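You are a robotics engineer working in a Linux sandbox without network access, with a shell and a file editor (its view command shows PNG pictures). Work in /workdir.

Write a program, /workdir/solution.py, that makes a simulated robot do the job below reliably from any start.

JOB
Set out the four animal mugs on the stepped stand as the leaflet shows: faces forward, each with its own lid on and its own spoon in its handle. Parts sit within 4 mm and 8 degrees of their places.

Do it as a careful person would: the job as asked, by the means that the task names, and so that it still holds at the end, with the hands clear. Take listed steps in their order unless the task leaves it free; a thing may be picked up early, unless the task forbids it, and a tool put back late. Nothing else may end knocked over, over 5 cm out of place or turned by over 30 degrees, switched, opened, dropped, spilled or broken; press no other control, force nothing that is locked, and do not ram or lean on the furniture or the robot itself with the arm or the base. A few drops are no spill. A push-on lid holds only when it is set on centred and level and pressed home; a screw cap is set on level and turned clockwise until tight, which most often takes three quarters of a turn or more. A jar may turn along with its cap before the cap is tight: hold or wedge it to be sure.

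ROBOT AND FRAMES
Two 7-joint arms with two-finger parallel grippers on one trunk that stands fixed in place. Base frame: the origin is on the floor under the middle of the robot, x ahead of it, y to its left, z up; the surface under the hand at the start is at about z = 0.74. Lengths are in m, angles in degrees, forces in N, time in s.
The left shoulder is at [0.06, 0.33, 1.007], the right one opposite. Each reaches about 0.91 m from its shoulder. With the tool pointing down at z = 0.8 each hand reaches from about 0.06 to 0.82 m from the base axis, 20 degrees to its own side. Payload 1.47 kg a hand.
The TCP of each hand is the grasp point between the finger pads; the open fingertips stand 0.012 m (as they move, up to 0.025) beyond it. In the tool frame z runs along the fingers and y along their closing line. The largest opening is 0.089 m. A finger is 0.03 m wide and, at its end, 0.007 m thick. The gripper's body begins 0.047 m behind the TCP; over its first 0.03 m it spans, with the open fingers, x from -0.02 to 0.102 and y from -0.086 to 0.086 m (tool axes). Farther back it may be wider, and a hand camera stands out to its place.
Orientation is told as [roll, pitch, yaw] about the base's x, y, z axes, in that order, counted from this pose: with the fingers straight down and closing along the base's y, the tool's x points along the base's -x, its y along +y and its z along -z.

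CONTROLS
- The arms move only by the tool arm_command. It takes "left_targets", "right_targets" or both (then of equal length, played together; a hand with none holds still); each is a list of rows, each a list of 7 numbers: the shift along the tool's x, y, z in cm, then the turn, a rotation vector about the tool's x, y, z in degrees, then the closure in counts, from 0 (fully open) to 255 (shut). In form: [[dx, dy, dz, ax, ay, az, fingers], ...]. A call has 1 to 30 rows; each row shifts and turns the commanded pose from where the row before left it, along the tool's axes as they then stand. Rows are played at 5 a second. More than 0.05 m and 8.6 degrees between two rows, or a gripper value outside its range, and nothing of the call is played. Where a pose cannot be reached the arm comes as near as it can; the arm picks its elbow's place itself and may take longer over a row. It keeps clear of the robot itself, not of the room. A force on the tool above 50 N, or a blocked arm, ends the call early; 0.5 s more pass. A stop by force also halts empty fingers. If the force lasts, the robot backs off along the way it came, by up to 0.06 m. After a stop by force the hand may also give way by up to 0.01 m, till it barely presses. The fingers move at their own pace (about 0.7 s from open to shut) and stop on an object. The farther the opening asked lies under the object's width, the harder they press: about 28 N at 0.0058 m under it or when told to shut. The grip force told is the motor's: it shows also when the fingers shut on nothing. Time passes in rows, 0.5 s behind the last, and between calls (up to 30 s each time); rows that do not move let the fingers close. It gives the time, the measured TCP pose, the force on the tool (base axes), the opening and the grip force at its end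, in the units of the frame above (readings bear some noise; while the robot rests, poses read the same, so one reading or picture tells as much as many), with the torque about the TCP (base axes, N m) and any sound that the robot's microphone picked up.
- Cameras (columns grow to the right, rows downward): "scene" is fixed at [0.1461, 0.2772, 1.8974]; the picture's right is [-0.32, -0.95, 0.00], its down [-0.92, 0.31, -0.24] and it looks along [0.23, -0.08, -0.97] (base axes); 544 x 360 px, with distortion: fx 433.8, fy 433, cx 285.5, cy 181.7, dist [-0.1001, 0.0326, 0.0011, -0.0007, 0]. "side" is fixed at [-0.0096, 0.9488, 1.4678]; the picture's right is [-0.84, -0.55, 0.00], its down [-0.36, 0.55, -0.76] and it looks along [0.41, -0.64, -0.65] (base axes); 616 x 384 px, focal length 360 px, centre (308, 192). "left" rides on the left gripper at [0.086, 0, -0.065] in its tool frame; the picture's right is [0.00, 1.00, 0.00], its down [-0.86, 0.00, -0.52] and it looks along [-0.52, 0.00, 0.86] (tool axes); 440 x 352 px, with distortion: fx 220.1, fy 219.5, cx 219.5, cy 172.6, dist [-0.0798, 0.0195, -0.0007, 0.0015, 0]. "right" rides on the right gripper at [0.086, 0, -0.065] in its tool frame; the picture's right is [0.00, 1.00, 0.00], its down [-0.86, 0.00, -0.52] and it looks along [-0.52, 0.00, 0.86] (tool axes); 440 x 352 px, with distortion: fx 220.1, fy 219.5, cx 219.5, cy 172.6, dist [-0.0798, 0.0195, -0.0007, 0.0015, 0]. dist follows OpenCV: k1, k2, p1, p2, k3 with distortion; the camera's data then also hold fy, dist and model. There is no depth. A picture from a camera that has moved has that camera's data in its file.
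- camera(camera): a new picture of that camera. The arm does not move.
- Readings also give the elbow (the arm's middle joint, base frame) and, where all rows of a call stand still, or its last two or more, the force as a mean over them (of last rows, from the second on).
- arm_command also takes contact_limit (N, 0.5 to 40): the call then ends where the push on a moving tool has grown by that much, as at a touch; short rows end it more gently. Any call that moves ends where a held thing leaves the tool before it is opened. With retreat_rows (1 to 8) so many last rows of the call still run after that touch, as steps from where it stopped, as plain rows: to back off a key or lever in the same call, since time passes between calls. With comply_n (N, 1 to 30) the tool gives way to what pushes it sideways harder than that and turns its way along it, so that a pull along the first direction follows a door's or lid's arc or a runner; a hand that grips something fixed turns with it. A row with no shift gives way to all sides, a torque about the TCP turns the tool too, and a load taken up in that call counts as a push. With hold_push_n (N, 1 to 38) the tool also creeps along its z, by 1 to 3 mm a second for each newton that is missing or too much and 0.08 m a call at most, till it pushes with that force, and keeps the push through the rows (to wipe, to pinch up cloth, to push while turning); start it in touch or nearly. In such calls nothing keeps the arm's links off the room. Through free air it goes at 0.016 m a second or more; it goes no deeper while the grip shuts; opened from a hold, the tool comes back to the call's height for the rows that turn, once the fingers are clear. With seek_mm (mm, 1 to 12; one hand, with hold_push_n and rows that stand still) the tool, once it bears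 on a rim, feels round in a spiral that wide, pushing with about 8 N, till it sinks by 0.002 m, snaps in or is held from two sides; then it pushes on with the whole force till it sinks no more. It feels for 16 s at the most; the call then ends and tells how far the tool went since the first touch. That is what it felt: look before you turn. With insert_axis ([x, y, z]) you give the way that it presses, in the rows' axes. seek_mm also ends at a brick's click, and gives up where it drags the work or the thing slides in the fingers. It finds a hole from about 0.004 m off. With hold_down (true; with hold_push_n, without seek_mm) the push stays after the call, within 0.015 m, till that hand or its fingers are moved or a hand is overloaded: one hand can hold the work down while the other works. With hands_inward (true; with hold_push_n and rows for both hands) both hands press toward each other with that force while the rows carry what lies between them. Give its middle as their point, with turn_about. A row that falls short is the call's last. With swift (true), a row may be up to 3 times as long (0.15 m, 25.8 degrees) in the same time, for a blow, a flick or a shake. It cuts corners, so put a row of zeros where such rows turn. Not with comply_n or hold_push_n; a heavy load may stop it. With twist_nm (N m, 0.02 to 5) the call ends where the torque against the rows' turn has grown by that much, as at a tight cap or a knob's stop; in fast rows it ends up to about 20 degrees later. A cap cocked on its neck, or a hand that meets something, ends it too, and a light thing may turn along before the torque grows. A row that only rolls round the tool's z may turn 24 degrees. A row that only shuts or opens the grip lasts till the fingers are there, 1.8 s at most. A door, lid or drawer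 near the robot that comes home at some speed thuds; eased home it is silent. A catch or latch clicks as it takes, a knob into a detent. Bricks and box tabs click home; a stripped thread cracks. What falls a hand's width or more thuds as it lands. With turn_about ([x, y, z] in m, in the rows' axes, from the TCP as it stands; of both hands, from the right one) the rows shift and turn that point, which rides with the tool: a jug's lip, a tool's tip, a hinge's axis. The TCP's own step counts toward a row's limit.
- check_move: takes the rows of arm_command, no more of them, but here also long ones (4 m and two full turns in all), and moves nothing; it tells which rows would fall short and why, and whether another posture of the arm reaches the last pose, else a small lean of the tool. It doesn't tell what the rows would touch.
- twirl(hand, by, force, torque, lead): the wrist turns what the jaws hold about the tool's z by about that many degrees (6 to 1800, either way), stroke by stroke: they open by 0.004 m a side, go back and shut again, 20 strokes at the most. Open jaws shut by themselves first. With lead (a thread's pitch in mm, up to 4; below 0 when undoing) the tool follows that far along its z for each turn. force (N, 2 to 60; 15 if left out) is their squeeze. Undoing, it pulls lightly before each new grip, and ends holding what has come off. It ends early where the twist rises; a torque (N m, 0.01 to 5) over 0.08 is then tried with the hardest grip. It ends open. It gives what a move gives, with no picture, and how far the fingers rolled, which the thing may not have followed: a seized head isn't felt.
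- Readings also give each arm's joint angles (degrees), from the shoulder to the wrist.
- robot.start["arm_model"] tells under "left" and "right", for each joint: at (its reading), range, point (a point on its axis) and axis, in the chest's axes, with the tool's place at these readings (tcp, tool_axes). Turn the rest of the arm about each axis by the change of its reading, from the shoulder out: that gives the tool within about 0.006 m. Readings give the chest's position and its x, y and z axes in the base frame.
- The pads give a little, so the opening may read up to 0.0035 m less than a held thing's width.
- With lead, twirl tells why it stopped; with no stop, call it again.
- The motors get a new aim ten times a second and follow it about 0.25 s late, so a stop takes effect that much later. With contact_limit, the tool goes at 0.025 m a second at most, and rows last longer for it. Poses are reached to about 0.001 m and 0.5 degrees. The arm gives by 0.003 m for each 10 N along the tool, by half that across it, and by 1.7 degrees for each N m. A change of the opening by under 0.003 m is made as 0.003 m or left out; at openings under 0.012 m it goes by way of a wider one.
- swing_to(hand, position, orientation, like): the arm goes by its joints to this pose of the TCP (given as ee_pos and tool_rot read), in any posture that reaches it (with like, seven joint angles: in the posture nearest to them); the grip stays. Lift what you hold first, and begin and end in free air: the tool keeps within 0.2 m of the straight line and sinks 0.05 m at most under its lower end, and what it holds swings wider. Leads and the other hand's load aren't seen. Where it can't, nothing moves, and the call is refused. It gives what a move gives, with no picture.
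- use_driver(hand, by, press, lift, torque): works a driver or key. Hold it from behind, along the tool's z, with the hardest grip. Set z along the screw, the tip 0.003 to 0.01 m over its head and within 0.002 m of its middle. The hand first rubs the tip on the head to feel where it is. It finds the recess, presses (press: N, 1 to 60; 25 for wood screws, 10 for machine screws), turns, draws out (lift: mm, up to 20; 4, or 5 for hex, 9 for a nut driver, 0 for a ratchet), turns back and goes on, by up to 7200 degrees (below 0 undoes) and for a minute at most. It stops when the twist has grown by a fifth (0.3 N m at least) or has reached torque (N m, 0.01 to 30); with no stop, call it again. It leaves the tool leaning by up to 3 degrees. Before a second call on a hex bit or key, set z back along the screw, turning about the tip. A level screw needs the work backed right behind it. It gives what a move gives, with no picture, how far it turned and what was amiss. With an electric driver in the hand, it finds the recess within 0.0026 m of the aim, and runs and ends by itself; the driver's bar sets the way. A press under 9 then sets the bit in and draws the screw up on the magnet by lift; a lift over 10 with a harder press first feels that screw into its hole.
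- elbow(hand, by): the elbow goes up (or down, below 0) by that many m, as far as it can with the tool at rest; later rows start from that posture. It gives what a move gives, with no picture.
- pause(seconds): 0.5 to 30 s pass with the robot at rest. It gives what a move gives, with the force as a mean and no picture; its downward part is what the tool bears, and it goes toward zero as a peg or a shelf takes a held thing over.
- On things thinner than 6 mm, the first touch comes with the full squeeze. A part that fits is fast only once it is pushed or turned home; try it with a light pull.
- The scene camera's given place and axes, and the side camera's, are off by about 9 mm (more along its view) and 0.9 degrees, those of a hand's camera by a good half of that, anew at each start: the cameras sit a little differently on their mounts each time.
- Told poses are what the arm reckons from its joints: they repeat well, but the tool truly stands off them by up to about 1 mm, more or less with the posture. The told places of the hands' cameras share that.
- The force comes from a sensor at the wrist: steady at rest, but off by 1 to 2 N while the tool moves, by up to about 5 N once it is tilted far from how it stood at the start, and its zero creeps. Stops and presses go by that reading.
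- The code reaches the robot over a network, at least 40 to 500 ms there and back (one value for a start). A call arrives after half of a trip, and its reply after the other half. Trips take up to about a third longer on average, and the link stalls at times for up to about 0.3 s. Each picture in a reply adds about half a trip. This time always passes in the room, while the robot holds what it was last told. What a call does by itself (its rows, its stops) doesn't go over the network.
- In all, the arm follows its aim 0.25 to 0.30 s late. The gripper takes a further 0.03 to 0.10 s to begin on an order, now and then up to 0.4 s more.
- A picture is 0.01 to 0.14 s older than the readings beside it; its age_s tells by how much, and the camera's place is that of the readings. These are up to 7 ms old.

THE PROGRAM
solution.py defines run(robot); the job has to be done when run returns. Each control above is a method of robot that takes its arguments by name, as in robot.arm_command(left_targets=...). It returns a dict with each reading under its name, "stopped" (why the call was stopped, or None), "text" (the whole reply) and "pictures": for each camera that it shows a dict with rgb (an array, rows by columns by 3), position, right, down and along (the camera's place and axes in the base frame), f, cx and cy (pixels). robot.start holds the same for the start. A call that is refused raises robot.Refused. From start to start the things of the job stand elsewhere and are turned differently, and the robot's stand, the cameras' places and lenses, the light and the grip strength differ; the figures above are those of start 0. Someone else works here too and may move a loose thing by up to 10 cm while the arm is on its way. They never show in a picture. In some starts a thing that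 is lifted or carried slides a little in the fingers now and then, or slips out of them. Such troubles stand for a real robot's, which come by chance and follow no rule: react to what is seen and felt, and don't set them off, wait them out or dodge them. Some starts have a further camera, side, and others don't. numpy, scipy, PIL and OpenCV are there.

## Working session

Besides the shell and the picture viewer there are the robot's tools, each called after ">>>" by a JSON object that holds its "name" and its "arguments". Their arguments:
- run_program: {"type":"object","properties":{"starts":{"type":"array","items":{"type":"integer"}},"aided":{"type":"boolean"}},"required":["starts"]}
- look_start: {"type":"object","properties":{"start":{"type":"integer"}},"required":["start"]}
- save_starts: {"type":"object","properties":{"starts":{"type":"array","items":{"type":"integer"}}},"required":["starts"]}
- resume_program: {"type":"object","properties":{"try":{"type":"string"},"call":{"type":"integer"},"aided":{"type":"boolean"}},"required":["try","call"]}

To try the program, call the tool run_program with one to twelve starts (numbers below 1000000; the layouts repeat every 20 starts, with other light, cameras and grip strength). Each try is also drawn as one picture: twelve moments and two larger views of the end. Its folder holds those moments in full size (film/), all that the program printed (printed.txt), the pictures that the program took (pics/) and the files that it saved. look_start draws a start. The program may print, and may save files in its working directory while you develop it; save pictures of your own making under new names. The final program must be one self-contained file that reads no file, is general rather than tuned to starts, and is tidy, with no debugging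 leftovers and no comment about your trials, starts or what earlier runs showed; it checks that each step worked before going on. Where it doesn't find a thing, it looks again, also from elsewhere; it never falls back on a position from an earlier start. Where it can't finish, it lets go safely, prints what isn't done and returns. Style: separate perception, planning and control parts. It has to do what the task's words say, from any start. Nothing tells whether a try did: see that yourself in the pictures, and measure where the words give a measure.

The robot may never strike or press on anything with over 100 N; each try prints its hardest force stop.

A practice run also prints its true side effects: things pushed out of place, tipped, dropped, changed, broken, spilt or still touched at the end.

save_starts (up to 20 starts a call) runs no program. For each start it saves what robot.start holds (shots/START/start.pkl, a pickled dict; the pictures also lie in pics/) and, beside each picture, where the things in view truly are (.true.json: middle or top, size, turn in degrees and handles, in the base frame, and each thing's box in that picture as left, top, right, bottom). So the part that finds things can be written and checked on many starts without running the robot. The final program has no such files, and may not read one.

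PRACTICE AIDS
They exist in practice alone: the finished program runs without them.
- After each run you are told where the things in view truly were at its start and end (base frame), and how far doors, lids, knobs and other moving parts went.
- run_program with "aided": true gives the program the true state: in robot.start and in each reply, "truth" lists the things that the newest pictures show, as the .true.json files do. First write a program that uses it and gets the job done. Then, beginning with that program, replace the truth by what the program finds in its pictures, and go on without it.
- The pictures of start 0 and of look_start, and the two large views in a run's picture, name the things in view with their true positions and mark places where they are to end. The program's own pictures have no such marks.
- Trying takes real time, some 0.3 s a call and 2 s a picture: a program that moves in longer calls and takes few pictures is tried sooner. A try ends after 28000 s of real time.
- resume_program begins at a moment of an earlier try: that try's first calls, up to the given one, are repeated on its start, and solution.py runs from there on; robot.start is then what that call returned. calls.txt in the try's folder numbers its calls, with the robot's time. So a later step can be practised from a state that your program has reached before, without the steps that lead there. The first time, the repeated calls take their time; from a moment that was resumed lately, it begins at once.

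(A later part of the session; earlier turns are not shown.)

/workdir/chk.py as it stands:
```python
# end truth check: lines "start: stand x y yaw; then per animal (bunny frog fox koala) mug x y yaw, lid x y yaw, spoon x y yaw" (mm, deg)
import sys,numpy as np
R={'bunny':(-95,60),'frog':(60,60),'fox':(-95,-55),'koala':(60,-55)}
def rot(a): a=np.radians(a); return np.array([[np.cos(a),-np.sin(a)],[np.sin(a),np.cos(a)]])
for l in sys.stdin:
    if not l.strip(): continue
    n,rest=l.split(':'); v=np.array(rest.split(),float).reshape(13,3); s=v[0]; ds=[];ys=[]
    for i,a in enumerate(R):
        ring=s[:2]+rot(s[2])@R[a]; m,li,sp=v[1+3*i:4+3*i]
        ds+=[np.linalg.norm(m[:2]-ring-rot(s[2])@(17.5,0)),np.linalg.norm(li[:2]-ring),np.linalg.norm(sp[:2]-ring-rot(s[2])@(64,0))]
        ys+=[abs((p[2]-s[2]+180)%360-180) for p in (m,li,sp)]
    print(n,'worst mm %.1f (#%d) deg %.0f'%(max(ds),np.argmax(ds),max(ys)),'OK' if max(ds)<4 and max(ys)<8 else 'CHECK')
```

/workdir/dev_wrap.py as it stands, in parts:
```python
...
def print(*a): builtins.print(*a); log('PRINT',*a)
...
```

>>> {"name": "run_program", "arguments": {"starts": [7012,7033,7054,7075,7096,7117,7138,7159,7170,7184,7213,7236]}}

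```text
start 7012: the program ran to its end; ended at 699 s after 473 calls; force stops 0; side effects: none; picture: runs/046_start7012/film.png
truly, at the start (base frame, m): stepped mug stand middle [0.383, 0.203, 0.773], turned -91.0 degrees; bunny mug middle [0.402, 0.49, 0.776], turned -4.0 degrees; bunny lid middle [0.579, 0.117, 0.762], turned 85.0 degrees; pink china spoon middle [0.489, -0.064, 0.803], turned -90.0 degrees; frog mug middle [0.441, 0.669, 0.776], turned -127.0 degrees; frog lid middle [0.26, -0.142, 0.758], turned 80.0 degrees; green china spoon middle [0.489, -0.168, 0.803], turned -90.0 degrees; fox mug middle [0.565, 0.481, 0.776], turned 13.0 degrees; fox lid middle [0.375, -0.151, 0.758], turned -130.0 degrees; orange china spoon middle [0.489, -0.116, 0.803], turned -90.0 degrees; koala mug middle [0.25, 0.695, 0.776], turned 78.0 degrees; koala lid middle [0.371, -0.026, 0.758], turned -79.0 degrees; grey china spoon middle [0.489, -0.012, 0.803], turned -90.0 degrees; spoon block middle [0.49, -0.09, 0.758], turned -90.0 degrees; mug display leaflet middle [0.761, 0.272, 0.873], turned -85.0 degrees
truly, at the end (base frame, m): stepped mug stand middle [0.383, 0.203, 0.773], turned -91.0 degrees; bunny mug middle [0.446, 0.279, 0.838], turned -92.0 degrees; bunny lid middle [0.447, 0.297, 0.889], turned -92.0 degrees; pink china spoon middle [0.445, 0.232, 0.877], turned -92.0 degrees; frog mug middle [0.442, 0.123, 0.838], turned -90.0 degrees; frog lid middle [0.443, 0.14, 0.885], turned -91.0 degrees; green china spoon middle [0.442, 0.076, 0.877], turned -92.0 degrees; fox mug middle [0.331, 0.28, 0.8], turned -90.0 degrees; fox lid middle [0.331, 0.297, 0.847], turned -91.0 degrees; orange china spoon middle [0.33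, 0.233, 0.839], turned -91.0 degrees; koala mug middle [0.327, 0.126, 0.8], turned -91.0 degrees; koala lid middle [0.328, 0.142, 0.847], turned -92.0 degrees; grey china spoon middle [0.326, 0.079, 0.839], turned -91.0 degrees; red glass pane middle [0.355, -0.645, 0.794], turned -90.0 degrees; red glass pane middle [0.355, -0.725, 0.794], turned -90.0 degrees; pane rack middle [0.405, -0.725, 0.751], turned -90.0 degrees
All parts are in their places.

start 7033: the program ran to its end; ended at 719 s after 431 calls; force stops 0; side effects: none; picture: runs/046_start7033/film.png
truly, at the start (base frame, m): stepped mug stand middle [0.461, 0.162, 0.773], turned 5.0 degrees; bunny mug middle [0.382, 0.485, 0.776], turned -103.0 degrees; bunny lid middle [0.432, -0.278, 0.762], turned -4.0 degrees; pink china spoon middle [0.57, -0.121, 0.803], turned -97.0 degrees; frog mug middle [0.533, 0.581, 0.776], turned 126.0 degrees; frog lid middle [0.317, -0.037, 0.758], turned -89.0 degrees; green china spoon middle [0.557, -0.224, 0.803], turned -97.0 degrees; fox mug middle [0.532, 0.421, 0.776], turned 88.0 degrees; fox lid middle [0.38, -0.165, 0.758], turned -86.0 degrees; orange china spoon middle [0.564, -0.173, 0.803], turned -97.0 degrees; koala mug middle [0.385, 0.662, 0.776], turned 132.0 degrees; koala lid middle [0.449, -0.058, 0.758], turned 108.0 degrees; grey china spoon middle [0.576, -0.069, 0.803], turned -97.0 degrees; spoon block middle [0.568, -0.147, 0.758], turned -97.0 degrees; mug display leaflet middle [0.783, 0.127, 0.873], turned -102.0 degrees
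truly, at the end (base frame, m): stepped mug stand middle [0.461, 0.162, 0.773], turned 5.0 degrees; bunny mug middle [0.38, 0.215, 0.838], turned 4.0 degrees; bunny lid middle [0.361, 0.214, 0.889], turned 4.0 degrees; pink china spoon middle [0.427, 0.218, 0.877], turned 4.0 degrees; frog mug middle [0.534, 0.228, 0.838], turned 5.0 degrees; frog lid middle [0.517, 0.227, 0.885], turned 5.0 degrees; green china spoon middle [0.581, 0.233, 0.877], turned 5.0 degrees; fox mug middle [0.389, 0.101, 0.8], turned 3.0 degrees; fox lid middle [0.372, 0.1, 0.847], turned 3.0 degrees; orange china spoon middle [0.436, 0.104, 0.839], turned 5.0 degrees; koala mug middle [0.543, 0.114, 0.8], turned 4.0 degrees; koala lid middle [0.527, 0.112, 0.847], turned 3.0 degrees; grey china spoon middle [0.59, 0.117, 0.839], turned 4.0 degrees; red glass pane middle [0.405, -0.695, 0.794], turned -90.0 degrees; red glass pane middle [0.405, -0.775, 0.794], turned -90.0 degrees; red glass pane middle [0.405, -0.855, 0.794], turned -90.0 degrees
All parts are in their places.

start 7054: the program ran to its end; ended at 776 s after 455 calls; force stops 0; side effects: none; picture: runs/046_start7054/film.png
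truly, at the start (base frame, m): stepped mug stand middle [0.482, 0.203, 0.773], turned -94.0 degrees; bunny mug middle [0.297, 0.429, 0.776], turned 165.0 degrees; bunny lid middle [0.416, -0.273, 0.762], turned -81.0 degrees; pink china spoon middle [0.517, -0.075, 0.803], turned -73.0 degrees; frog mug middle [0.425, 0.715, 0.776], turned 131.0 degrees; frog lid middle [0.275, -0.013, 0.758], turned -74.0 degrees; green china spoon middle [0.547, -0.175, 0.803], turned -73.0 degrees; fox mug middle [0.602, 0.457, 0.776], turned 77.0 degrees; fox lid middle [0.288, -0.272, 0.758], turned -98.0 degrees; orange china spoon middle [0.532, -0.125, 0.803], turned -73.0 degrees; koala mug middle [0.457, 0.509, 0.776], turned 164.0 degrees; koala lid middle [0.401, -0.03, 0.758], turned -74.0 degrees; grey china spoon middle [0.502, -0.025, 0.803], turned -73.0 degrees; mug display leaflet middle [0.735, 0.099, 0.873], turned -90.0 degrees; spoon block middle [0.526, -0.099, 0.758], turned -73.0 degrees
truly, at the end (base frame, m): stepped mug stand middle [0.482, 0.203, 0.773], turned -94.0 degrees; bunny mug middle [0.548, 0.276, 0.838], turned -94.0 degrees; bunny lid middle [0.549, 0.294, 0.889], turned -94.0 degrees; pink china spoon middle [0.544, 0.229, 0.877], turned -94.0 degrees; frog mug middle [0.537, 0.122, 0.838], turned -94.0 degrees; frog lid middle [0.538, 0.139, 0.885], turned -95.0 degrees; green china spoon middle [0.534, 0.076, 0.877], turned -94.0 degrees; fox mug middle [0.432, 0.284, 0.8], turned -94.0 degrees; fox lid middle [0.434, 0.302, 0.847], turned -94.0 degrees; orange china spoon middle [0.429, 0.238, 0.839], turned -94.0 degrees; koala mug middle [0.422, 0.129, 0.8], turned -94.0 degrees; koala lid middle [0.424, 0.147, 0.847], turned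 -94.0 degrees; grey china spoon middle [0.419, 0.083, 0.839], turned -94.0 degrees; red glass pane middle [0.355, -0.645, 0.794], turned -90.0 degrees; red glass pane middle [0.355, -0.725, 0.794], turned -90.0 degrees; red glass pane middle [0.355, -0.805, 0.794], turned -90.0 degrees
All parts are in their places.

start 7075: the program ran to its end; ended at 813 s after 446 calls; force stops 0; side effects: none; picture: runs/046_start7075/film.png
truly, at the start (base frame, m): stepped mug stand middle [0.429, 0.178, 0.773], turned -7.0 degrees; bunny mug middle [0.315, 0.397, 0.776], turned -124.0 degrees; bunny lid middle [0.305, -0.311, 0.762], turned 85.0 degrees; pink china spoon middle [0.473, -0.098, 0.803], turned -88.0 degrees; frog mug middle [0.434, 0.596, 0.776], turned -100.0 degrees; frog lid middle [0.589, -0.133, 0.758], turned 111.0 degrees; green china spoon middle [0.477, -0.202, 0.803], turned -88.0 degrees; fox mug middle [0.506, 0.387, 0.776], turned -175.0 degrees; fox lid middle [0.37, -0.141, 0.758], turned 30.0 degrees; orange china spoon middle [0.475, -0.15, 0.803], turned -88.0 degrees; koala mug middle [0.293, 0.602, 0.776], turned 109.0 degrees; koala lid middle [0.281, -0.02, 0.758], turned 177.0 degrees; grey china spoon middle [0.472, -0.046, 0.803], turned -88.0 degrees; spoon block middle [0.476, -0.124, 0.758], turned -88.0 degrees; mug display leaflet middle [0.711, 0.174, 0.873], turned -92.0 degrees
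truly, at the end (base frame, m): stepped mug stand middle [0.429, 0.178, 0.773], turned -7.0 degrees; bunny mug middle [0.359, 0.246, 0.838], turned -7.0 degrees; bunny lid middle [0.342, 0.249, 0.889], turned -7.0 degrees; pink china spoon middle [0.405, 0.241, 0.877], turned -7.0 degrees; frog mug middle [0.514, 0.229, 0.838], turned -6.0 degrees; frog lid middle [0.495, 0.23, 0.885], turned -8.0 degrees; green china spoon middle [0.559, 0.224, 0.877], turned -7.0 degrees; fox mug middle [0.345, 0.132, 0.8], turned -7.0 degrees; fox lid middle [0.328, 0.134, 0.847], turned -8.0 degrees; orange china spoon middle [0.391, 0.126, 0.839], turned -7.0 degrees; koala mug middle [0.5, 0.114, 0.8], turned -7.0 degrees; koala lid middle [0.483, 0.116, 0.847], turned -8.0 degrees; grey china spoon middle [0.546, 0.108, 0.839], turned -7.0 degrees; red glass pane middle [0.355, -0.695, 0.794], turned -90.0 degrees; red glass pane middle [0.355, -0.775, 0.794], turned -90.0 degrees; red glass pane middle [0.355, -0.855, 0.794], turned -90.0 degrees
All parts are in their places.

start 7096: the program ran to its end; ended at 699 s after 430 calls; force stops 0; side effects: none; picture: runs/046_start7096/film.png
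truly, at the start (base frame, m): stepped mug stand middle [0.401, 0.299, 0.773], turned -80.0 degrees; bunny mug middle [0.608, 0.572, 0.776], turned -175.0 degrees; bunny lid middle [0.446, -0.076, 0.762], turned -76.0 degrees; pink china spoon middle [0.609, 0.099, 0.803], turned -100.0 degrees; frog mug middle [0.515, 0.735, 0.776], turned 31.0 degrees; frog lid middle [0.408, 0.058, 0.758], turned -10.0 degrees; green china spoon middle [0.591, -0.003, 0.803], turned -100.0 degrees; fox mug middle [0.634, 0.359, 0.776], turned -18.0 degrees; fox lid middle [0.32, -0.094, 0.758], turned -79.0 degrees; orange china spoon middle [0.6, 0.048, 0.803], turned -100.0 degrees; koala mug middle [0.384, 0.581, 0.776], turned 151.0 degrees; koala lid middle [0.432, -0.203, 0.758], turned 18.0 degrees; grey china spoon middle [0.618, 0.15, 0.803], turned -100.0 degrees; spoon block middle [0.606, 0.073, 0.758], turned -100.0 degrees; mug display leaflet middle [0.813, 0.194, 0.873], turned -90.0 degrees
truly, at the end (base frame, m): stepped mug stand middle [0.401, 0.299, 0.773], turned -80.0 degrees; bunny mug middle [0.447, 0.386, 0.838], turned -81.0 degrees; bunny lid middle [0.443, 0.403, 0.889], turned -81.0 degrees; pink china spoon middle [0.454, 0.34, 0.877], turned -81.0 degrees; frog mug middle [0.472, 0.232, 0.838], turned -81.0 degrees; frog lid middle [0.469, 0.25, 0.885], turned -82.0 degrees; green china spoon middle [0.479, 0.186, 0.877], turned -81.0 degrees; fox mug middle [0.333, 0.368, 0.8], turned -81.0 degrees; fox lid middle [0.331, 0.386, 0.847], turned -81.0 degrees; orange china spoon middle [0.34, 0.322, 0.839], turned -81.0 degrees; koala mug middle [0.359, 0.213, 0.8], turned -81.0 degrees; koala lid middle [0.357, 0.231, 0.847], turned -81.0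 degrees; grey china spoon middle [0.367, 0.166, 0.839], turned -81.0 degrees; red glass pane middle [0.405, -0.675, 0.794], turned -90.0 degrees; red glass pane middle [0.405, -0.595, 0.794], turned -90.0 degrees; teal glass pane middle [0.505, -0.595, 0.794], turned -90.0 degrees
All parts are in their places.

start 7117: the program ran to its end; ended at 1010 s after 642 calls; force stops 0; side effects: none; picture: runs/046_start7117/film.png
truly, at the start (base frame, m): stepped mug stand middle [0.485, 0.21, 0.773], turned -90.0 degrees; bunny mug middle [0.392, 0.476, 0.776], turned -20.0 degrees; bunny lid middle [0.491, -0.144, 0.762], turned -101.0 degrees; pink china spoon middle [0.584, -0.066, 0.803], turned -88.0 degrees; frog mug middle [0.632, 0.673, 0.776], turned 73.0 degrees; frog lid middle [0.515, -0.302, 0.758], turned -109.0 degrees; green china spoon middle [0.588, -0.17, 0.803], turned -88.0 degrees; fox mug middle [0.549, 0.492, 0.776], turned -123.0 degrees; fox lid middle [0.384, -0.268, 0.758], turned -126.0 degrees; orange china spoon middle [0.586, -0.118, 0.803], turned -88.0 degrees; koala mug middle [0.432, 0.639, 0.776], turned -50.0 degrees; koala lid middle [0.473, -0.03, 0.758], turned -77.0 degrees; grey china spoon middle [0.583, -0.014, 0.803], turned -88.0 degrees; mug display leaflet middle [0.767, 0.2, 0.873], turned -85.0 degrees; spoon block middle [0.587, -0.092, 0.758], turned -88.0 degrees
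truly, at the end (base frame, m): stepped mug stand middle [0.485, 0.21, 0.773], turned -90.0 degrees; bunny mug middle [0.545, 0.287, 0.838], turned -91.0 degrees; bunny lid middle [0.546, 0.304, 0.889], turned -91.0 degrees; pink china spoon middle [0.545, 0.24, 0.877], turned -90.0 degrees; frog mug middle [0.545, 0.132, 0.838], turned -90.0 degrees; frog lid middle [0.545, 0.151, 0.885], turned -89.0 degrees; green china spoon middle [0.545, 0.086, 0.877], turned -89.0 degrees; fox mug middle [0.43, 0.289, 0.8], turned -90.0 degrees; fox lid middle [0.43, 0.306, 0.847], turned -90.0 degrees; orange china spoon middle [0.43, 0.242, 0.839], turned -90.0 degrees; koala mug middle [0.429, 0.133, 0.8], turned -91.0 degrees; koala lid middle [0.429, 0.151, 0.847], turned -90.0 degrees; grey china spoon middle [0.429, 0.086, 0.839], turned -90.0 degrees; red glass pane middle [0.455, -0.645, 0.794], turned -90.0 degrees; red glass pane middle [0.455, -0.725, 0.794], turned -90.0 degrees; red glass pane middle [0.455, -0.805, 0.794], turned -90.0 degrees
All parts are in their places.

start 7138: the program ran to its end; ended at 702 s after 434 calls; force stops 0; side effects: none; picture: runs/046_start7138/film.png
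truly, at the start (base frame, m): stepped mug stand middle [0.38, 0.202, 0.773], turned -87.0 degrees; bunny mug middle [0.316, 0.457, 0.776], turned -99.0 degrees; bunny lid middle [0.577, 0.252, 0.762], turned -3.0 degrees; pink china spoon middle [0.449, -0.058, 0.803], turned -78.0 degrees; frog mug middle [0.53, 0.625, 0.776], turned -155.0 degrees; frog lid middle [0.282, -0.245, 0.758], turned 52.0 degrees; green china spoon middle [0.471, -0.16, 0.803], turned -78.0 degrees; fox mug middle [0.452, 0.473, 0.776], turned -146.0 degrees; fox lid middle [0.572, -0.167, 0.758], turned 112.0 degrees; orange china spoon middle [0.46, -0.109, 0.803], turned -78.0 degrees; koala mug middle [0.305, 0.658, 0.776], turned 121.0 degrees; koala lid middle [0.307, -0.058, 0.758], turned 67.0 degrees; grey china spoon middle [0.438, -0.007, 0.803], turned -78.0 degrees; spoon block middle [0.456, -0.083, 0.758], turned -78.0 degrees; mug display leaflet middle [0.758, 0.202, 0.873], turned -95.0 degrees
truly, at the end (base frame, m): stepped mug stand middle [0.38, 0.202, 0.773], turned -87.0 degrees; bunny mug middle [0.436, 0.282, 0.838], turned -88.0 degrees; bunny lid middle [0.436, 0.3, 0.889], turned -88.0 degrees; pink china spoon middle [0.437, 0.236, 0.877], turned -87.0 degrees; frog mug middle [0.444, 0.129, 0.838], turned -87.0 degrees; frog lid middle [0.443, 0.146, 0.885], turned -89.0 degrees; green china spoon middle [0.446, 0.082, 0.877], turned -87.0 degrees; fox mug middle [0.321, 0.277, 0.8], turned -88.0 degrees; fox lid middle [0.319, 0.294, 0.847], turned -87.0 degrees; orange china spoon middle [0.322, 0.23, 0.839], turned -87.0 degrees; koala mug middle [0.329, 0.122, 0.8], turned -88.0 degrees; koala lid middle [0.328, 0.139, 0.847], turned -88.0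 degrees; grey china spoon middle [0.331, 0.075, 0.839], turned -87.0 degrees; red glass pane middle [0.355, -0.645, 0.794], turned -90.0 degrees; red glass pane middle [0.355, -0.725, 0.794], turned -90.0 degrees; teal glass pane middle [0.455, -0.645, 0.794], turned -90.0 degrees
All parts are in their places.

start 7159: the program ran to its end; ended at 713 s after 478 calls; force stops 0; side effects: none; picture: runs/046_start7159/film.png
truly, at the start (base frame, m): stepped mug stand middle [0.397, 0.163, 0.773], turned -89.0 degrees; bunny mug middle [0.379, 0.442, 0.776], turned 69.0 degrees; bunny lid middle [0.434, -0.22, 0.762], turned -104.0 degrees; pink china spoon middle [0.559, -0.022, 0.803], turned -89.0 degrees; frog mug middle [0.464, 0.603, 0.776], turned -50.0 degrees; frog lid middle [0.326, -0.06, 0.758], turned -111.0 degrees; green china spoon middle [0.561, -0.126, 0.803], turned -89.0 degrees; fox mug middle [0.555, 0.435, 0.776], turned -44.0 degrees; fox lid middle [0.322, -0.202, 0.758], turned 99.0 degrees; orange china spoon middle [0.56, -0.074, 0.803], turned -89.0 degrees; koala mug middle [0.319, 0.597, 0.776], turned 84.0 degrees; koala lid middle [0.463, -0.102, 0.758], turned -73.0 degrees; grey china spoon middle [0.558, 0.03, 0.803], turned -89.0 degrees; spoon block middle [0.561, -0.048, 0.758], turned -89.0 degrees; mug display leaflet middle [0.74, -0.026, 0.873], turned -89.0 degrees
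truly, at the end (base frame, m): stepped mug stand middle [0.397, 0.163, 0.773], turned -89.0 degrees; bunny mug middle [0.457, 0.241, 0.838], turned -90.0 degrees; bunny lid middle [0.457, 0.258, 0.889], turned -90.0 degrees; pink china spoon middle [0.457, 0.195, 0.877], turned -89.0 degrees; frog mug middle [0.458, 0.086, 0.838], turned -90.0 degrees; frog lid middle [0.459, 0.104, 0.885], turned -91.0 degrees; green china spoon middle [0.458, 0.039, 0.877], turned -90.0 degrees; fox mug middle [0.342, 0.24, 0.8], turned -89.0 degrees; fox lid middle [0.342, 0.257, 0.847], turned -90.0 degrees; orange china spoon middle [0.342, 0.193, 0.839], turned -90.0 degrees; koala mug middle [0.344, 0.084, 0.8], turned -90.0 degrees; koala lid middle [0.343, 0.102, 0.847], turned -90.0 degrees; grey china spoon middle [0.343, 0.038, 0.839], turned -90.0 degrees; red glass pane middle [0.405, -0.695, 0.794], turned -90.0 degrees; teal glass pane middle [0.505, -0.695, 0.794], turned -90.0 degrees
All parts are in their places.

start 7170: the program ran to its end; ended at 776 s after 472 calls; force stops 0; side effects: none; picture: runs/046_start7170/film.png
truly, at the start (base frame, m): stepped mug stand middle [0.558, 0.202, 0.773], turned -92.0 degrees; bunny mug middle [0.754, 0.369, 0.776], turned 10.0 degrees; bunny lid middle [0.601, -0.122, 0.762], turned -91.0 degrees; pink china spoon middle [0.722, -0.087, 0.803], turned -74.0 degrees; frog mug middle [0.791, 0.542, 0.776], turned 55.0 degrees; frog lid middle [0.522, -0.013, 0.758], turned 179.0 degrees; green china spoon middle [0.75, -0.187, 0.803], turned -74.0 degrees; fox mug middle [0.613, 0.684, 0.776], turned 110.0 degrees; fox lid middle [0.491, -0.131, 0.758], turned -111.0 degrees; orange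 china spoon middle [0.736, -0.137, 0.803], turned -74.0 degrees; koala mug middle [0.546, 0.544, 0.776], turned 171.0 degrees; koala lid middle [0.519, -0.271, 0.758], turned 113.0 degrees; grey china spoon middle [0.708, -0.037, 0.803], turned -74.0 degrees; spoon block middle [0.73, -0.111, 0.758], turned -74.0 degrees
truly, at the end (base frame, m): stepped mug stand middle [0.558, 0.202, 0.773], turned -92.0 degrees; bunny mug middle [0.62, 0.277, 0.838], turned -91.0 degrees; bunny lid middle [0.619, 0.294, 0.889], turned -90.0 degrees; pink china spoon middle [0.62, 0.229, 0.877], turned -92.0 degrees; frog mug middle [0.617, 0.122, 0.838], turned -91.0 degrees; frog lid middle [0.618, 0.141, 0.885], turned -92.0 degrees; green china spoon middle [0.616, 0.076, 0.877], turned -92.0 degrees; fox mug middle [0.506, 0.282, 0.8], turned -92.0 degrees; fox lid middle [0.507, 0.3, 0.847], turned -92.0 degrees; orange china spoon middle [0.504, 0.236, 0.839], turned -92.0 degrees; koala mug middle [0.5, 0.126, 0.8], turned -92.0 degrees; koala lid middle [0.501, 0.144, 0.847], turned -92.0 degrees; grey china spoon middle [0.499, 0.079, 0.839], turned -92.0 degrees
All parts are in their places.

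start 7184: the program ran to its end; ended at 729 s after 446 calls; force stops 0; side effects: none; picture: runs/046_start7184/film.png
truly, at the start (base frame, m): stepped mug stand middle [0.448, 0.254, 0.773], turned -92.0 degrees; bunny mug middle [0.309, 0.503, 0.776], turned -129.0 degrees; bunny lid middle [0.399, -0.205, 0.762], turned 112.0 degrees; pink china spoon middle [0.516, -0.041, 0.803], turned -73.0 degrees; frog mug middle [0.509, 0.65, 0.776], turned -57.0 degrees; frog lid middle [0.252, 0.006, 0.758], turned -94.0 degrees; green china spoon middle [0.546, -0.141, 0.803], turned -73.0 degrees; fox mug middle [0.497, 0.498, 0.776], turned 7.0 degrees; fox lid middle [0.266, -0.13, 0.758], turned -172.0 degrees; orange china spoon middle [0.531, -0.091, 0.803], turned -73.0 degrees; koala mug middle [0.293, 0.694, 0.776], turned -76.0 degrees; koala lid middle [0.373, 0.004, 0.758], turned -76.0 degrees; grey china spoon middle [0.501, 0.009, 0.803], turned -73.0 degrees; spoon block middle [0.525, -0.066, 0.758], turned -73.0 degrees; mug display leaflet middle [0.732, 0.278, 0.873], turned -84.0 degrees
truly, at the end (base frame, m): stepped mug stand middle [0.448, 0.254, 0.773], turned -92.0 degrees; bunny mug middle [0.513, 0.329, 0.838], turned -92.0 degrees; bunny lid middle [0.514, 0.346, 0.889], turned -92.0 degrees; pink china spoon middle [0.511, 0.282, 0.877], turned -92.0 degrees; frog mug middle [0.506, 0.174, 0.838], turned -93.0 degrees; frog lid middle [0.507, 0.192, 0.885], turned -94.0 degrees; green china spoon middle [0.503, 0.128, 0.877], turned -93.0 degrees; fox mug middle [0.396, 0.334, 0.8], turned -93.0 degrees; fox lid middle [0.397, 0.352, 0.847], turned -93.0 degrees; orange china spoon middle [0.394,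 0.287, 0.839], turned -93.0 degrees; koala mug middle [0.39, 0.18, 0.8], turned -93.0 degrees; koala lid middle [0.391, 0.198, 0.847], turned -93.0 degrees; grey china spoon middle [0.388, 0.134, 0.839], turned -93.0 degrees; red glass pane middle [0.355, -0.675, 0.794], turned -90.0 degrees; red glass pane middle [0.355, -0.595, 0.794], turned -90.0 degrees; red glass pane middle [0.355, -0.755, 0.794], turned -90.0 degrees
All parts are in their places.

start 7213: the program ran to its end; ended at 684 s after 438 calls; force stops 0; side effects: none; picture: runs/046_start7213/film.png
truly, at the start (base frame, m): stepped mug stand middle [0.461, 0.162, 0.773], turned 5.0 degrees; bunny mug middle [0.382, 0.485, 0.776], turned -103.0 degrees; bunny lid middle [0.432, -0.278, 0.762], turned -4.0 degrees; pink china spoon middle [0.57, -0.121, 0.803], turned -97.0 degrees; frog mug middle [0.533, 0.581, 0.776], turned 126.0 degrees; frog lid middle [0.317, -0.037, 0.758], turned -89.0 degrees; green china spoon middle [0.557, -0.224, 0.803], turned -97.0 degrees; fox mug middle [0.532, 0.421, 0.776], turned 88.0 degrees; fox lid middle [0.38, -0.165, 0.758], turned -86.0 degrees; orange china spoon middle [0.564, -0.173, 0.803], turned -97.0 degrees; koala mug middle [0.385, 0.662, 0.776], turned 132.0 degrees; koala lid middle [0.449, -0.058, 0.758], turned 108.0 degrees; grey china spoon middle [0.576, -0.069, 0.803], turned -97.0 degrees; spoon block middle [0.568, -0.147, 0.758], turned -97.0 degrees
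truly, at the end (base frame, m): stepped mug stand middle [0.461, 0.162, 0.773], turned 5.0 degrees; bunny mug middle [0.378, 0.215, 0.838], turned 4.0 degrees; bunny lid middle [0.361, 0.215, 0.889], turned 4.0 degrees; pink china spoon middle [0.425, 0.219, 0.877], turned 5.0 degrees; frog mug middle [0.534, 0.229, 0.838], turned 5.0 degrees; frog lid middle [0.516, 0.227, 0.885], turned 5.0 degrees; green china spoon middle [0.58, 0.233, 0.877], turned 5.0 degrees; fox mug middle [0.389, 0.1, 0.8], turned 3.0 degrees; fox lid middle [0.372, 0.099, 0.847], turned 3.0 degrees; orange china spoon middle [0.435, 0.102, 0.839], turned 5.0 degrees; koala mug middle [0.543, 0.114, 0.8], turned 5.0 degrees; koala lid middle [0.526, 0.113, 0.847], turned 4.0 degrees; grey china spoon middle [0.59, 0.118, 0.839], turned 5.0 degrees; red glass pane middle [0.405, -0.695, 0.794], turned -90.0 degrees; red glass pane middle [0.405, -0.775, 0.794], turned -90.0 degrees; teal glass pane middle [0.505, -0.695, 0.794], turned -90.0 degrees
All parts are in their places.

start 7236: the program ran to its end; ended at 668 s after 433 calls; force stops 0; side effects: none; picture: runs/046_start7236/film.png
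truly, at the start (base frame, m): stepped mug stand middle [0.401, 0.299, 0.773], turned -80.0 degrees; bunny mug middle [0.608, 0.572, 0.776], turned -175.0 degrees; bunny lid middle [0.446, -0.076, 0.762], turned -76.0 degrees; pink china spoon middle [0.609, 0.099, 0.803], turned -100.0 degrees; frog mug middle [0.515, 0.735, 0.776], turned 31.0 degrees; frog lid middle [0.408, 0.058, 0.758], turned -10.0 degrees; green china spoon middle [0.591, -0.003, 0.803], turned -100.0 degrees; fox mug middle [0.634, 0.359, 0.776], turned -18.0 degrees; fox lid middle [0.32, -0.094, 0.758], turned -79.0 degrees; orange china spoon middle [0.6, 0.048, 0.803], turned -100.0 degrees; koala mug middle [0.384, 0.581, 0.776], turned 151.0 degrees; koala lid middle [0.432, -0.203, 0.758], turned 18.0 degrees; grey china spoon middle [0.618, 0.15, 0.803], turned -100.0 degrees; spoon block middle [0.606, 0.073, 0.758], turned -100.0 degrees
truly, at the end (base frame, m): stepped mug stand middle [0.401, 0.299, 0.773], turned -80.0 degrees; bunny mug middle [0.448, 0.386, 0.838], turned -81.0 degrees; bunny lid middle [0.446, 0.404, 0.889], turned -81.0 degrees; pink china spoon middle [0.456, 0.34, 0.877], turned -81.0 degrees; frog mug middle [0.473, 0.232, 0.838], turned -80.0 degrees; frog lid middle [0.471, 0.249, 0.885], turned -81.0 degrees; green china spoon middle [0.481, 0.186, 0.877], turned -81.0 degrees; fox mug middle [0.334, 0.367, 0.8], turned -81.0 degrees; fox lid middle [0.331, 0.384, 0.847], turned -81.0 degrees; orange china spoon middle [0.341, 0.321, 0.839], turned -81.0 degrees; koala mug middle [0.36, 0.214, 0.8], turned -82.0 degrees; koala lid middle [0.358, 0.232, 0.847], turned -82.0 degrees; grey china spoon middle [0.367, 0.169, 0.839], turned -81.0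 degrees; red glass pane middle [0.405, -0.675, 0.794], turned -90.0 degrees; red glass pane middle [0.405, -0.595, 0.794], turned -90.0 degrees; teal glass pane middle [0.505, -0.595, 0.794], turned -90.0 degrees
All parts are in their places.
```

```bash
cd /workdir && python chk.py <<'EOF'
7012: 383 203 -91  446 279 -92 447 297 -92 445 232 -92  442 123 -90 443 140 -91 442 76 -92  331 280 -90 331 297 -91 330 233 -91  327 126 -91 328 142 -92 326 79 -91
7033: 461 162 5  380 215 4 361 214 4 427 218 4  534 228 5 517 227 5 581 233 5  389 101 3 372 100 3 436 104 5  543 114 4 527 112 3 590 117 4
7054: 482 203 -94  548 276 -94 549 294 -94 544 229 -94  537 122 -94 538 139 -95 534 76 -94  432 284 -94 434 302 -94 429 238 -94  422 129 -94 424 147 -94 419 83 -94
7075: 429 178 -7  359 246 -7 342 249 -7 405 241 -7  514 229 -6 495 230 -8 559 224 -7  345 132 -7 328 134 -8 391 126 -7  500 114 -7 483 116 -8 546 108 -7
7096: 401 299 -80  447 386 -81 443 403 -81 454 340 -81  472 232 -81 469 250 -82 479 186 -81  333 368 -81 331 386 -81 340 322 -81  359 213 -81 357 231 -81 367 166 -81
7117: 485 210 -90  545 287 -91 546 304 -91 545 240 -90  545 132 -90 545 151 -89 545 86 -89  430 289 -90 430 306 -90 430 242 -90  429 133 -91 429 151 -90 429 86 -90
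7138: 380 202 -87  436 282 -88 436 300 -88 437 236 -87  444 129 -87 443 146 -89 446 82 -87  321 277 -88 319 294 -87 322 230 -87  329 122 -88 328 139 -88 331 75 -87
7159: 397 163 -89  457 241 -90 457 258 -90 457 195 -89  458 86 -90 459 104 -91 458 39 -90  342 240 -89 342 257 -90 342 193 -90  344 84 -90 343 102 -90 343 38 -90
7170: 558 202 -92  620 277 -91 619 294 -90 620 229 -92  617 122 -91 618 141 -92 616 76 -92  506 282 -92 507 300 -92 504 236 -92  500 126 -92 501 144 -92 499 79 -92
7184: 448 254 -92  513 329 -92 514 346 -92 511 282 -92  506 174 -93 507 192 -94 503 128 -93  396 334 -93 397 352 -93 394 287 -93  390 180 -93 391 198 -93 388 134 -93
7213: 461 162 5  378 215 4 361 215 4 425 219 5  534 229 5 516 227 5 580 233 5  389 100 3 372 99 3 435 102 5  543 114 5 526 113 4 590 118 5
7236: 401 299 -80  448 386 -81 446 404 -81 456 340 -81  473 232 -80 471 249 -81 481 186 -81  334 367 -81 331 384 -81 341 321 -81  360 214 -82 358 232 -82 367 169 -81
EOF
ls runs/046_start7117; head -c 1500 runs/046_start7117/calls.txt
```

```text
7012 worst mm 2.4 (#8) deg 1 OK
7033 worst mm 2.4 (#2) deg 2 OK
7054 worst mm 1.2 (#5) deg 1 OK
7075 worst mm 1.6 (#5) deg 1 OK
7096 worst mm 3.1 (#7) deg 2 OK
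7117 worst mm 1.5 (#6) deg 1 OK
7138 worst mm 1.5 (#8) deg 2 OK
7159 worst mm 2.0 (#1) deg 2 OK
7170 worst mm 2.4 (#1) deg 2 OK
7184 worst mm 2.9 (#1) deg 2 OK
7213 worst mm 2.5 (#8) deg 2 OK
7236 worst mm 2.6 (#1) deg 2 OK
calls.txt
film
film.png
pics
printed.txt
solution.py
1 2.2 s swing_to
2 4.4 s swing_to
3 5.5 s pause
4 7.0 s swing_to
5 8.1 s pause
6 8.3 s camera
7 11.2 s swing_to
8 12.4 s pause
9 12.5 s camera
10 15.0 s swing_to
11 16.1 s pause
12 16.3 s camera
13 18.2 s swing_to
14 19.4 s pause
15 19.6 s camera
16 21.9 s swing_to
17 24.6 s swing_to
18 25.8 s pause
19 27.8 s swing_to
20 29.8 s swing_to
21 30.9 s pause
22 31.1 s camera
23 34.1 s swing_to
24 36.9 s swing_to
25 39.6 s swing_to
26 40.8 s pause
27 41.0 s camera
28 43.8 s swing_to
29 46.5 s swing_to
30 47.7 s pause
31 47.9 s camera
32 49.5 s swing_to
33 50.7 s pause
34 50.9 s camera
35 52.7 s swing_to
36 53.9 s pause
37 54.1 s camera
38 55.8 s swing_to
39 57.0 s pause
40 57.1 s camera
41 89.3 s swing_to
42 90.5 s pause
43 90.7 s camera
44 93.4 s swing_to
45 94.6 s pause
46 94.8 s camera
47 97.5 s swing_to
48 98.7 s pause
49 98.9 s camera
50 102.6 s swing_to
51 105.9 s swing_to
52 107.1 s pause
53 107.3 s camera
54 109.7 s swing_to
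55 111.8 s swing_to
56 113.0 s pause
57 115.4 s swing_to
58 118.4 s swing_to
59 119.6 s pause
60 119.8 s camera
61 122.6 s swing_to
62 123.8 s pause
63 123.9 s camera
64 126.7 s swing_to
65 127.8 s pause
66 128.0 s camera
67 131.0 s swing_to
68 132.2 s pause
69 132.3 s camera
70 138.3 s swing_to
71 140.2 s swing_to
72 141.4 s pause
73 144.1 s swing_to
74 145.3 s pause
75 145.6 s camera
76 147.1 s arm_command
77 149.8 s arm_command
78 150.0 s camera
79 151.9 s arm_command
80 153.6 s arm_command
81 155.5 s arm_command
82 158.6 s swing_to
83 159.9 s arm_com
```

View /workdir/runs/046_start7117/film.png

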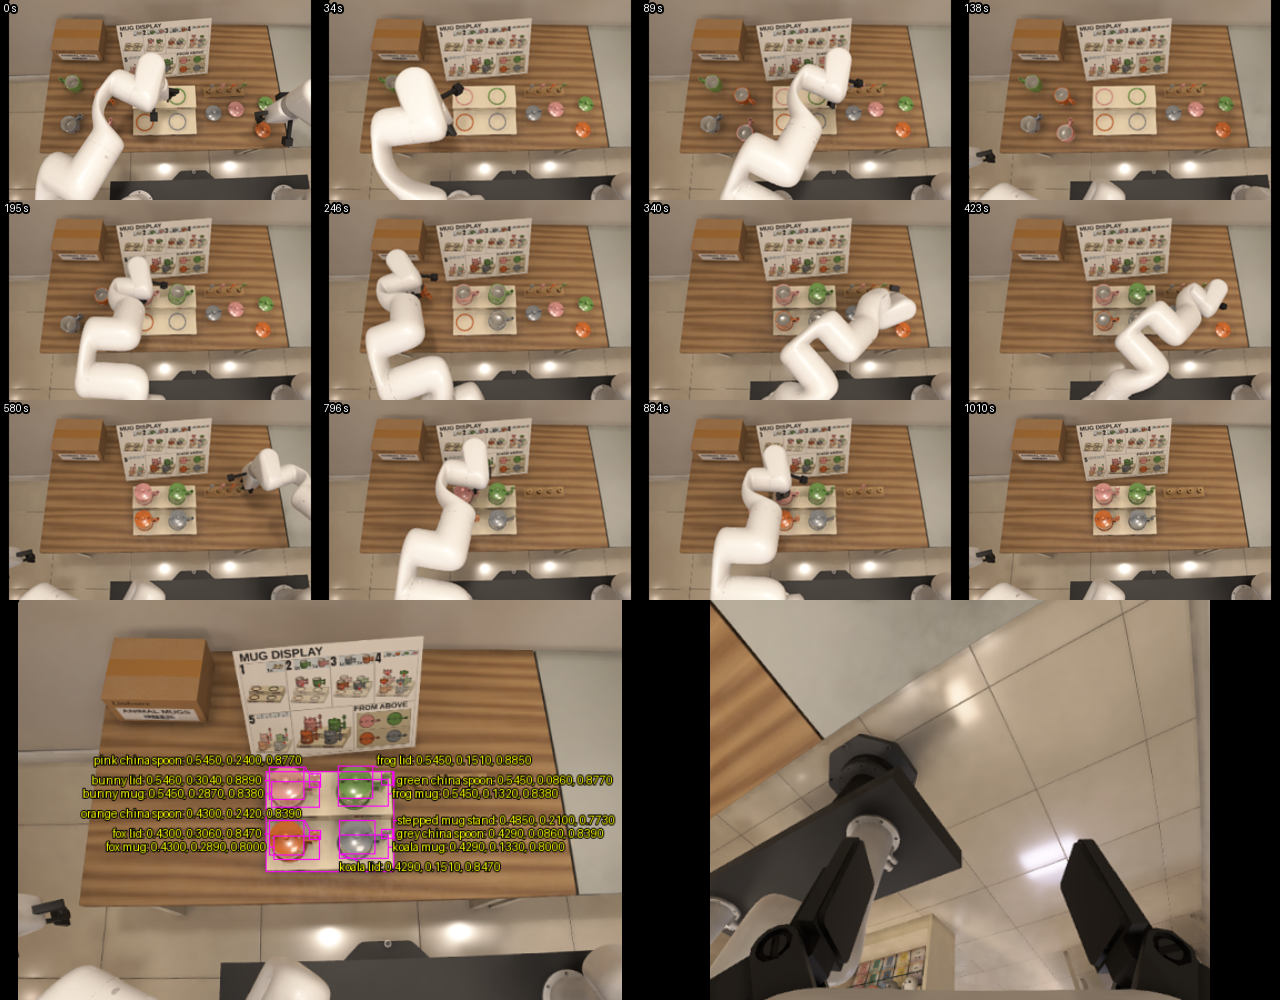

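```bash
cd /workdir && mkdir -p old/final_v9c && cp solution.py old/final_v9c/solution.py && ls runs/046_start7117/pics | wc -l && ls runs/046_start7117/pics | head -8 && cat sheet2.py && cat sheet.py && cat rec.sh
```

```text
280
000_left.json
000_left.png
000_right.json
000_right.png
000_scene.json
000_scene.png
000_side.json
000_side.png
import sys,glob,os,cv2,numpy as np
d,lo,hi=sys.argv[1],int(sys.argv[2]),int(sys.argv[3]); cols=int(sys.argv[4]) if len(sys.argv)>4 else 4
fs=[f for f in sorted(glob.glob(d+'/pics/*.png'),key=lambda f:int(os.path.basename(f).split('_')[0])) if lo<=int(os.path.basename(f).split('_')[0])<=hi]
ims=[]
for f in fs:
    im=cv2.resize(cv2.imread(f),(440,352)); cv2.putText(im,os.path.basename(f)[:-4],(5,18),0,.6,(0,255,255),2); ims.append(im)
while len(ims)%cols: ims.append(np.zeros_like(ims[0]))
cv2.imwrite('v/x.png',np.vstack([np.hstack(ims[i:i+cols]) for i in range(0,len(ims),cols)]))
import cv2,numpy as np
def sheet(ims,out,cols=3,scale=1.0):
    ims=[cv2.resize(i,None,fx=scale,fy=scale,interpolation=cv2.INTER_CUBIC) for i in ims]
    H=max(i.shape[0] for i in ims);W=max(i.shape[1] for i in ims)
    rows=(len(ims)+cols-1)//cols
    o=np.zeros((rows*H,cols*W,3),np.uint8)
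    for k,i in enumerate(ims): o[k//cols*H:k//cols*H+i.shape[0],k%cols*W:k%cols*W+i.shape[1]]=i
    cv2.imwrite(out,o)
for d in runs/$1*; do echo == $d; grep -E "SLIP|LANDED|FIND|SETBACK|STOP|not level|(askew lid|upturned lid|lying spoon|face-[a-z]+ mug) (left|right)|RELAY|Error|PRINT" $d/dev.txt | sed 's/  */ /g' | cut -c1-150 | uniq; done
```

```bash
cd /workdir && python - <<'EOF'
import glob,os,cv2,numpy as np
d='runs/046_start7117'
fs=sorted(glob.glob(d+'/pics/*.png'),key=lambda f:int(os.path.basename(f).split('_')[0]))
fs=[f for f in fs if 60<=int(os.path.basename(f).split('_')[0])<=131]
ims=[]
for f in fs:
    im=cv2.resize(cv2.imread(f),(176,141),interpolation=cv2.INTER_AREA); cv2.putText(im,os.path.basename(f)[:5],(3,12),0,.45,(0,255,255),1); ims.append(im)
cols=9
while len(ims)%cols: ims.append(np.zeros_like(ims[0]))
cv2.imwrite('v/x.png',np.vstack([np.hstack(ims[i:i+cols]) for i in range(0,len(ims),cols)]))
EOF
```

```text
(no output)
```

View /workdir/v/x.png

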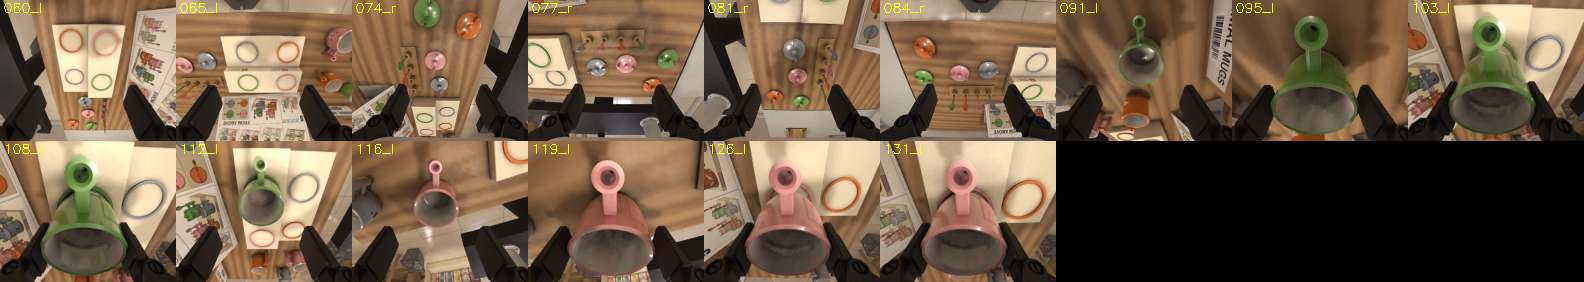

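```bash
cd /workdir && cat > sheet3.py <<'EOF'
import glob,os,cv2,sys,numpy as np
d=glob.glob('runs/'+sys.argv[1]+'*')[0]; lo,hi=int(sys.argv[2]),int(sys.argv[3])
fs=sorted(glob.glob(d+'/pics/*.png'),key=lambda f:int(os.path.basename(f).split('_')[0]))
fs=[f for f in fs if lo<=int(os.path.basename(f).split('_')[0])<=hi]
ims=[]
for f in fs:
    im=cv2.resize(cv2.imread(f),(160,128),interpolation=cv2.INTER_AREA); cv2.putText(im,os.path.basename(f)[:5],(3,12),0,.45,(0,255,255),1); ims.append(im)
cols=10
while len(ims)%cols: ims.append(np.zeros_like(ims[0]))
cv2.imwrite('v/x.png',np.vstack([np.hstack(ims[i:i+cols]) for i in range(0,len(ims),cols)])); print(len(fs))
EOF
python sheet3.py 046_start7117 330 2000
```

```text
74
```

View /workdir/v/x.png

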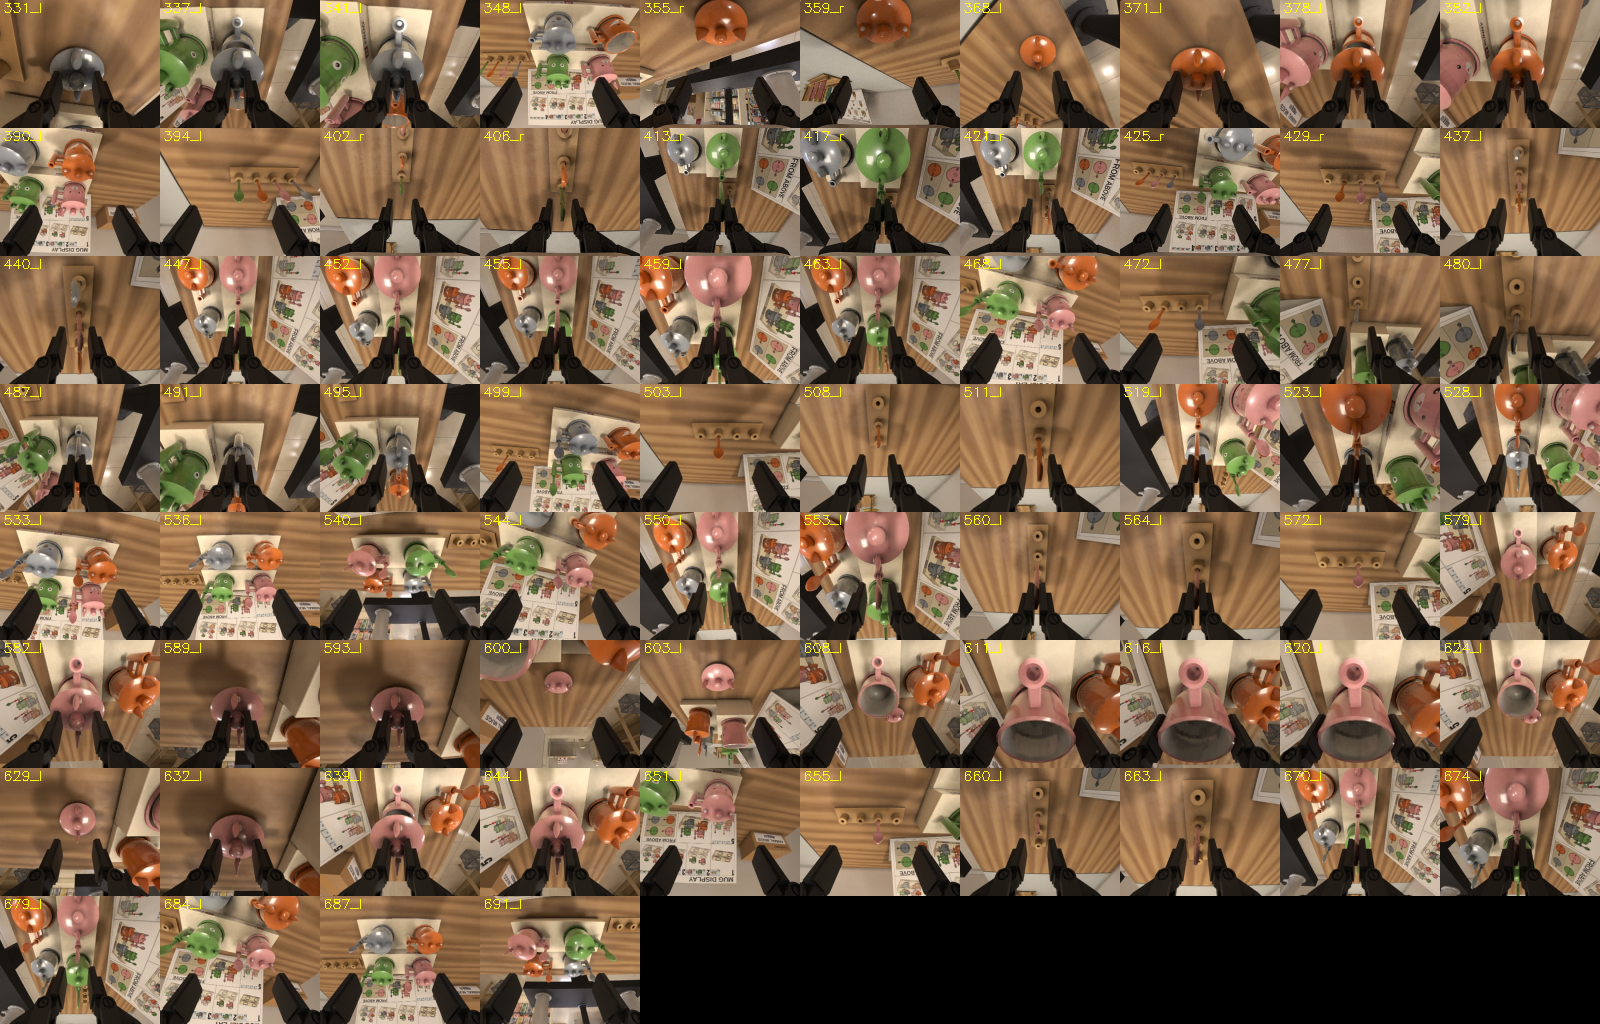

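```bash
cd /workdir && cat cases.py t_loose.py; grep -n "LOOSE_LIDS\|find_loose\|lies_level\|find_fallen\|face-\|FALLEN\|lid_kind_at" dev_wrap.py dev_slip.py truthworld.py dry.py pv.py | cut -c1-200; nproc
```

```text
from pv import *
import re
def cases(prefixes):
    out=[]
    for d in sorted(sum([glob.glob('runs/'+p+'*') for p in prefixes],[])):
        for l in open(d+'/dev.txt'):
            m=re.match(r'CASE (\w+) (\w+) (\d+) (\d+) (\d+) (\[.*\]) (\S+)',l)
            if m: out.append(dict(d=d,animal=m[1],kind=m[2],p=[int(m[i]) for i in (3,4,5)],centre=np.array(eval(m[6])),tilt=float(m[7])))
    return out
def load(c):
    es=[entry(c['d'],i) for i in range(c['p'][0],c['p'][2])]; vs=[view_of(e) for e in es]; n=c['p'][1]-c['p'][0]
    w=bworld(es[-1]); P=M.Perception(w); P.table=np.array([[w.stand.pose[0,3]-.19,-.35],[w.stand.pose[0,3]-.19,.8],[.95,.8],[.95,-.35]],np.float32)
    return w,P,vs[:n],vs[n:]
from cases import *
for i,c in enumerate(cases(sys.argv[1:])):
    w,P,far,near=load(c); part=w.part('lid',c['animal']); t0=time.time(); s=''
    hp=P.hiding_places(far,part); ds=[int(1000*np.linalg.norm(b-c['centre'])) for b in hp]; t1=time.time()
    ok=P.find_loose_lid(near,part,hp[next((j for j,d in enumerate(ds) if d<55),0)]); 
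    if ok:
        lid=w.stand_in(part); T=lid.pose@(M.FALLEN[lid.kind][1] if lid.kind in M.FALLEN else np.eye(4))
        s+=f" {lid.kind} m{P.match(near,lid):.2f} d{1000*np.linalg.norm(M.carry(T,np.array([0,0,.022 if c['animal']=='bunny' else .018]))-c['centre']):.0f} t{M.tilt_of(T)/M.DEG:.0f}/{c['tilt']:.0f}"
    print(i,c['animal'],ds[:1] if ds[0]<55 else ds,s,f"{time.time()-t1:.0f}s",end='; ')
dev_wrap.py:14:        if n in('overlook','comb','survey','find_again','study_lid','study_spoon','review','reach_for','watch','set_down','put_back','move','set_out','verify','lift','find_loose','rescu
dev_wrap.py:41:        if thing.kind in LOOSE_LIDS and thing.pose is not None:
dev_wrap.py:44:        if thing.kind in FALLEN and thing.pose is not None:
dev_wrap.py:46:            return f"dc{1000*(carry(thing.pose@FALLEN[thing.kind][1],np.array([.0175,0,.036]))-ts[0]['centre'])} dh{1000*(carry(thing.pose@FALLEN[thing.kind][1],np.array([.064,0,.039]))
dev_wrap.py:82:_wrap(Perception,'find_missing',lambda s,r,pre,views,around=None: log(f"  {_at()} find_missing({len(views)}) still missing:",[str(t) for t in s.world.missing() if t.kind not in FALLEN])
dev_wrap.py:91:_wrap(Perception,'find_loose_lid',lambda s,r,pre,views,lid,mid: log(f"  {_at()} FIND_LOOSE {lid} at{1000*mid}",(f"{s.world.stand_in(lid)} {R.err(s.world.stand_in(lid))}" if r else 'no')
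dev_wrap.py:92:_wrap(Perception,'lies_level',lambda s,r,pre,views,lid: r or log(f"  {_at()} FAIL not level {lid} {R.err(lid)}"))
dry.py:61:for n in 'belies measure_held measure_mouth measure_nudge measure_knock calibrate find_fallen'.split(): setattr(Perception,n,lambda *a,**k: False)
2
```

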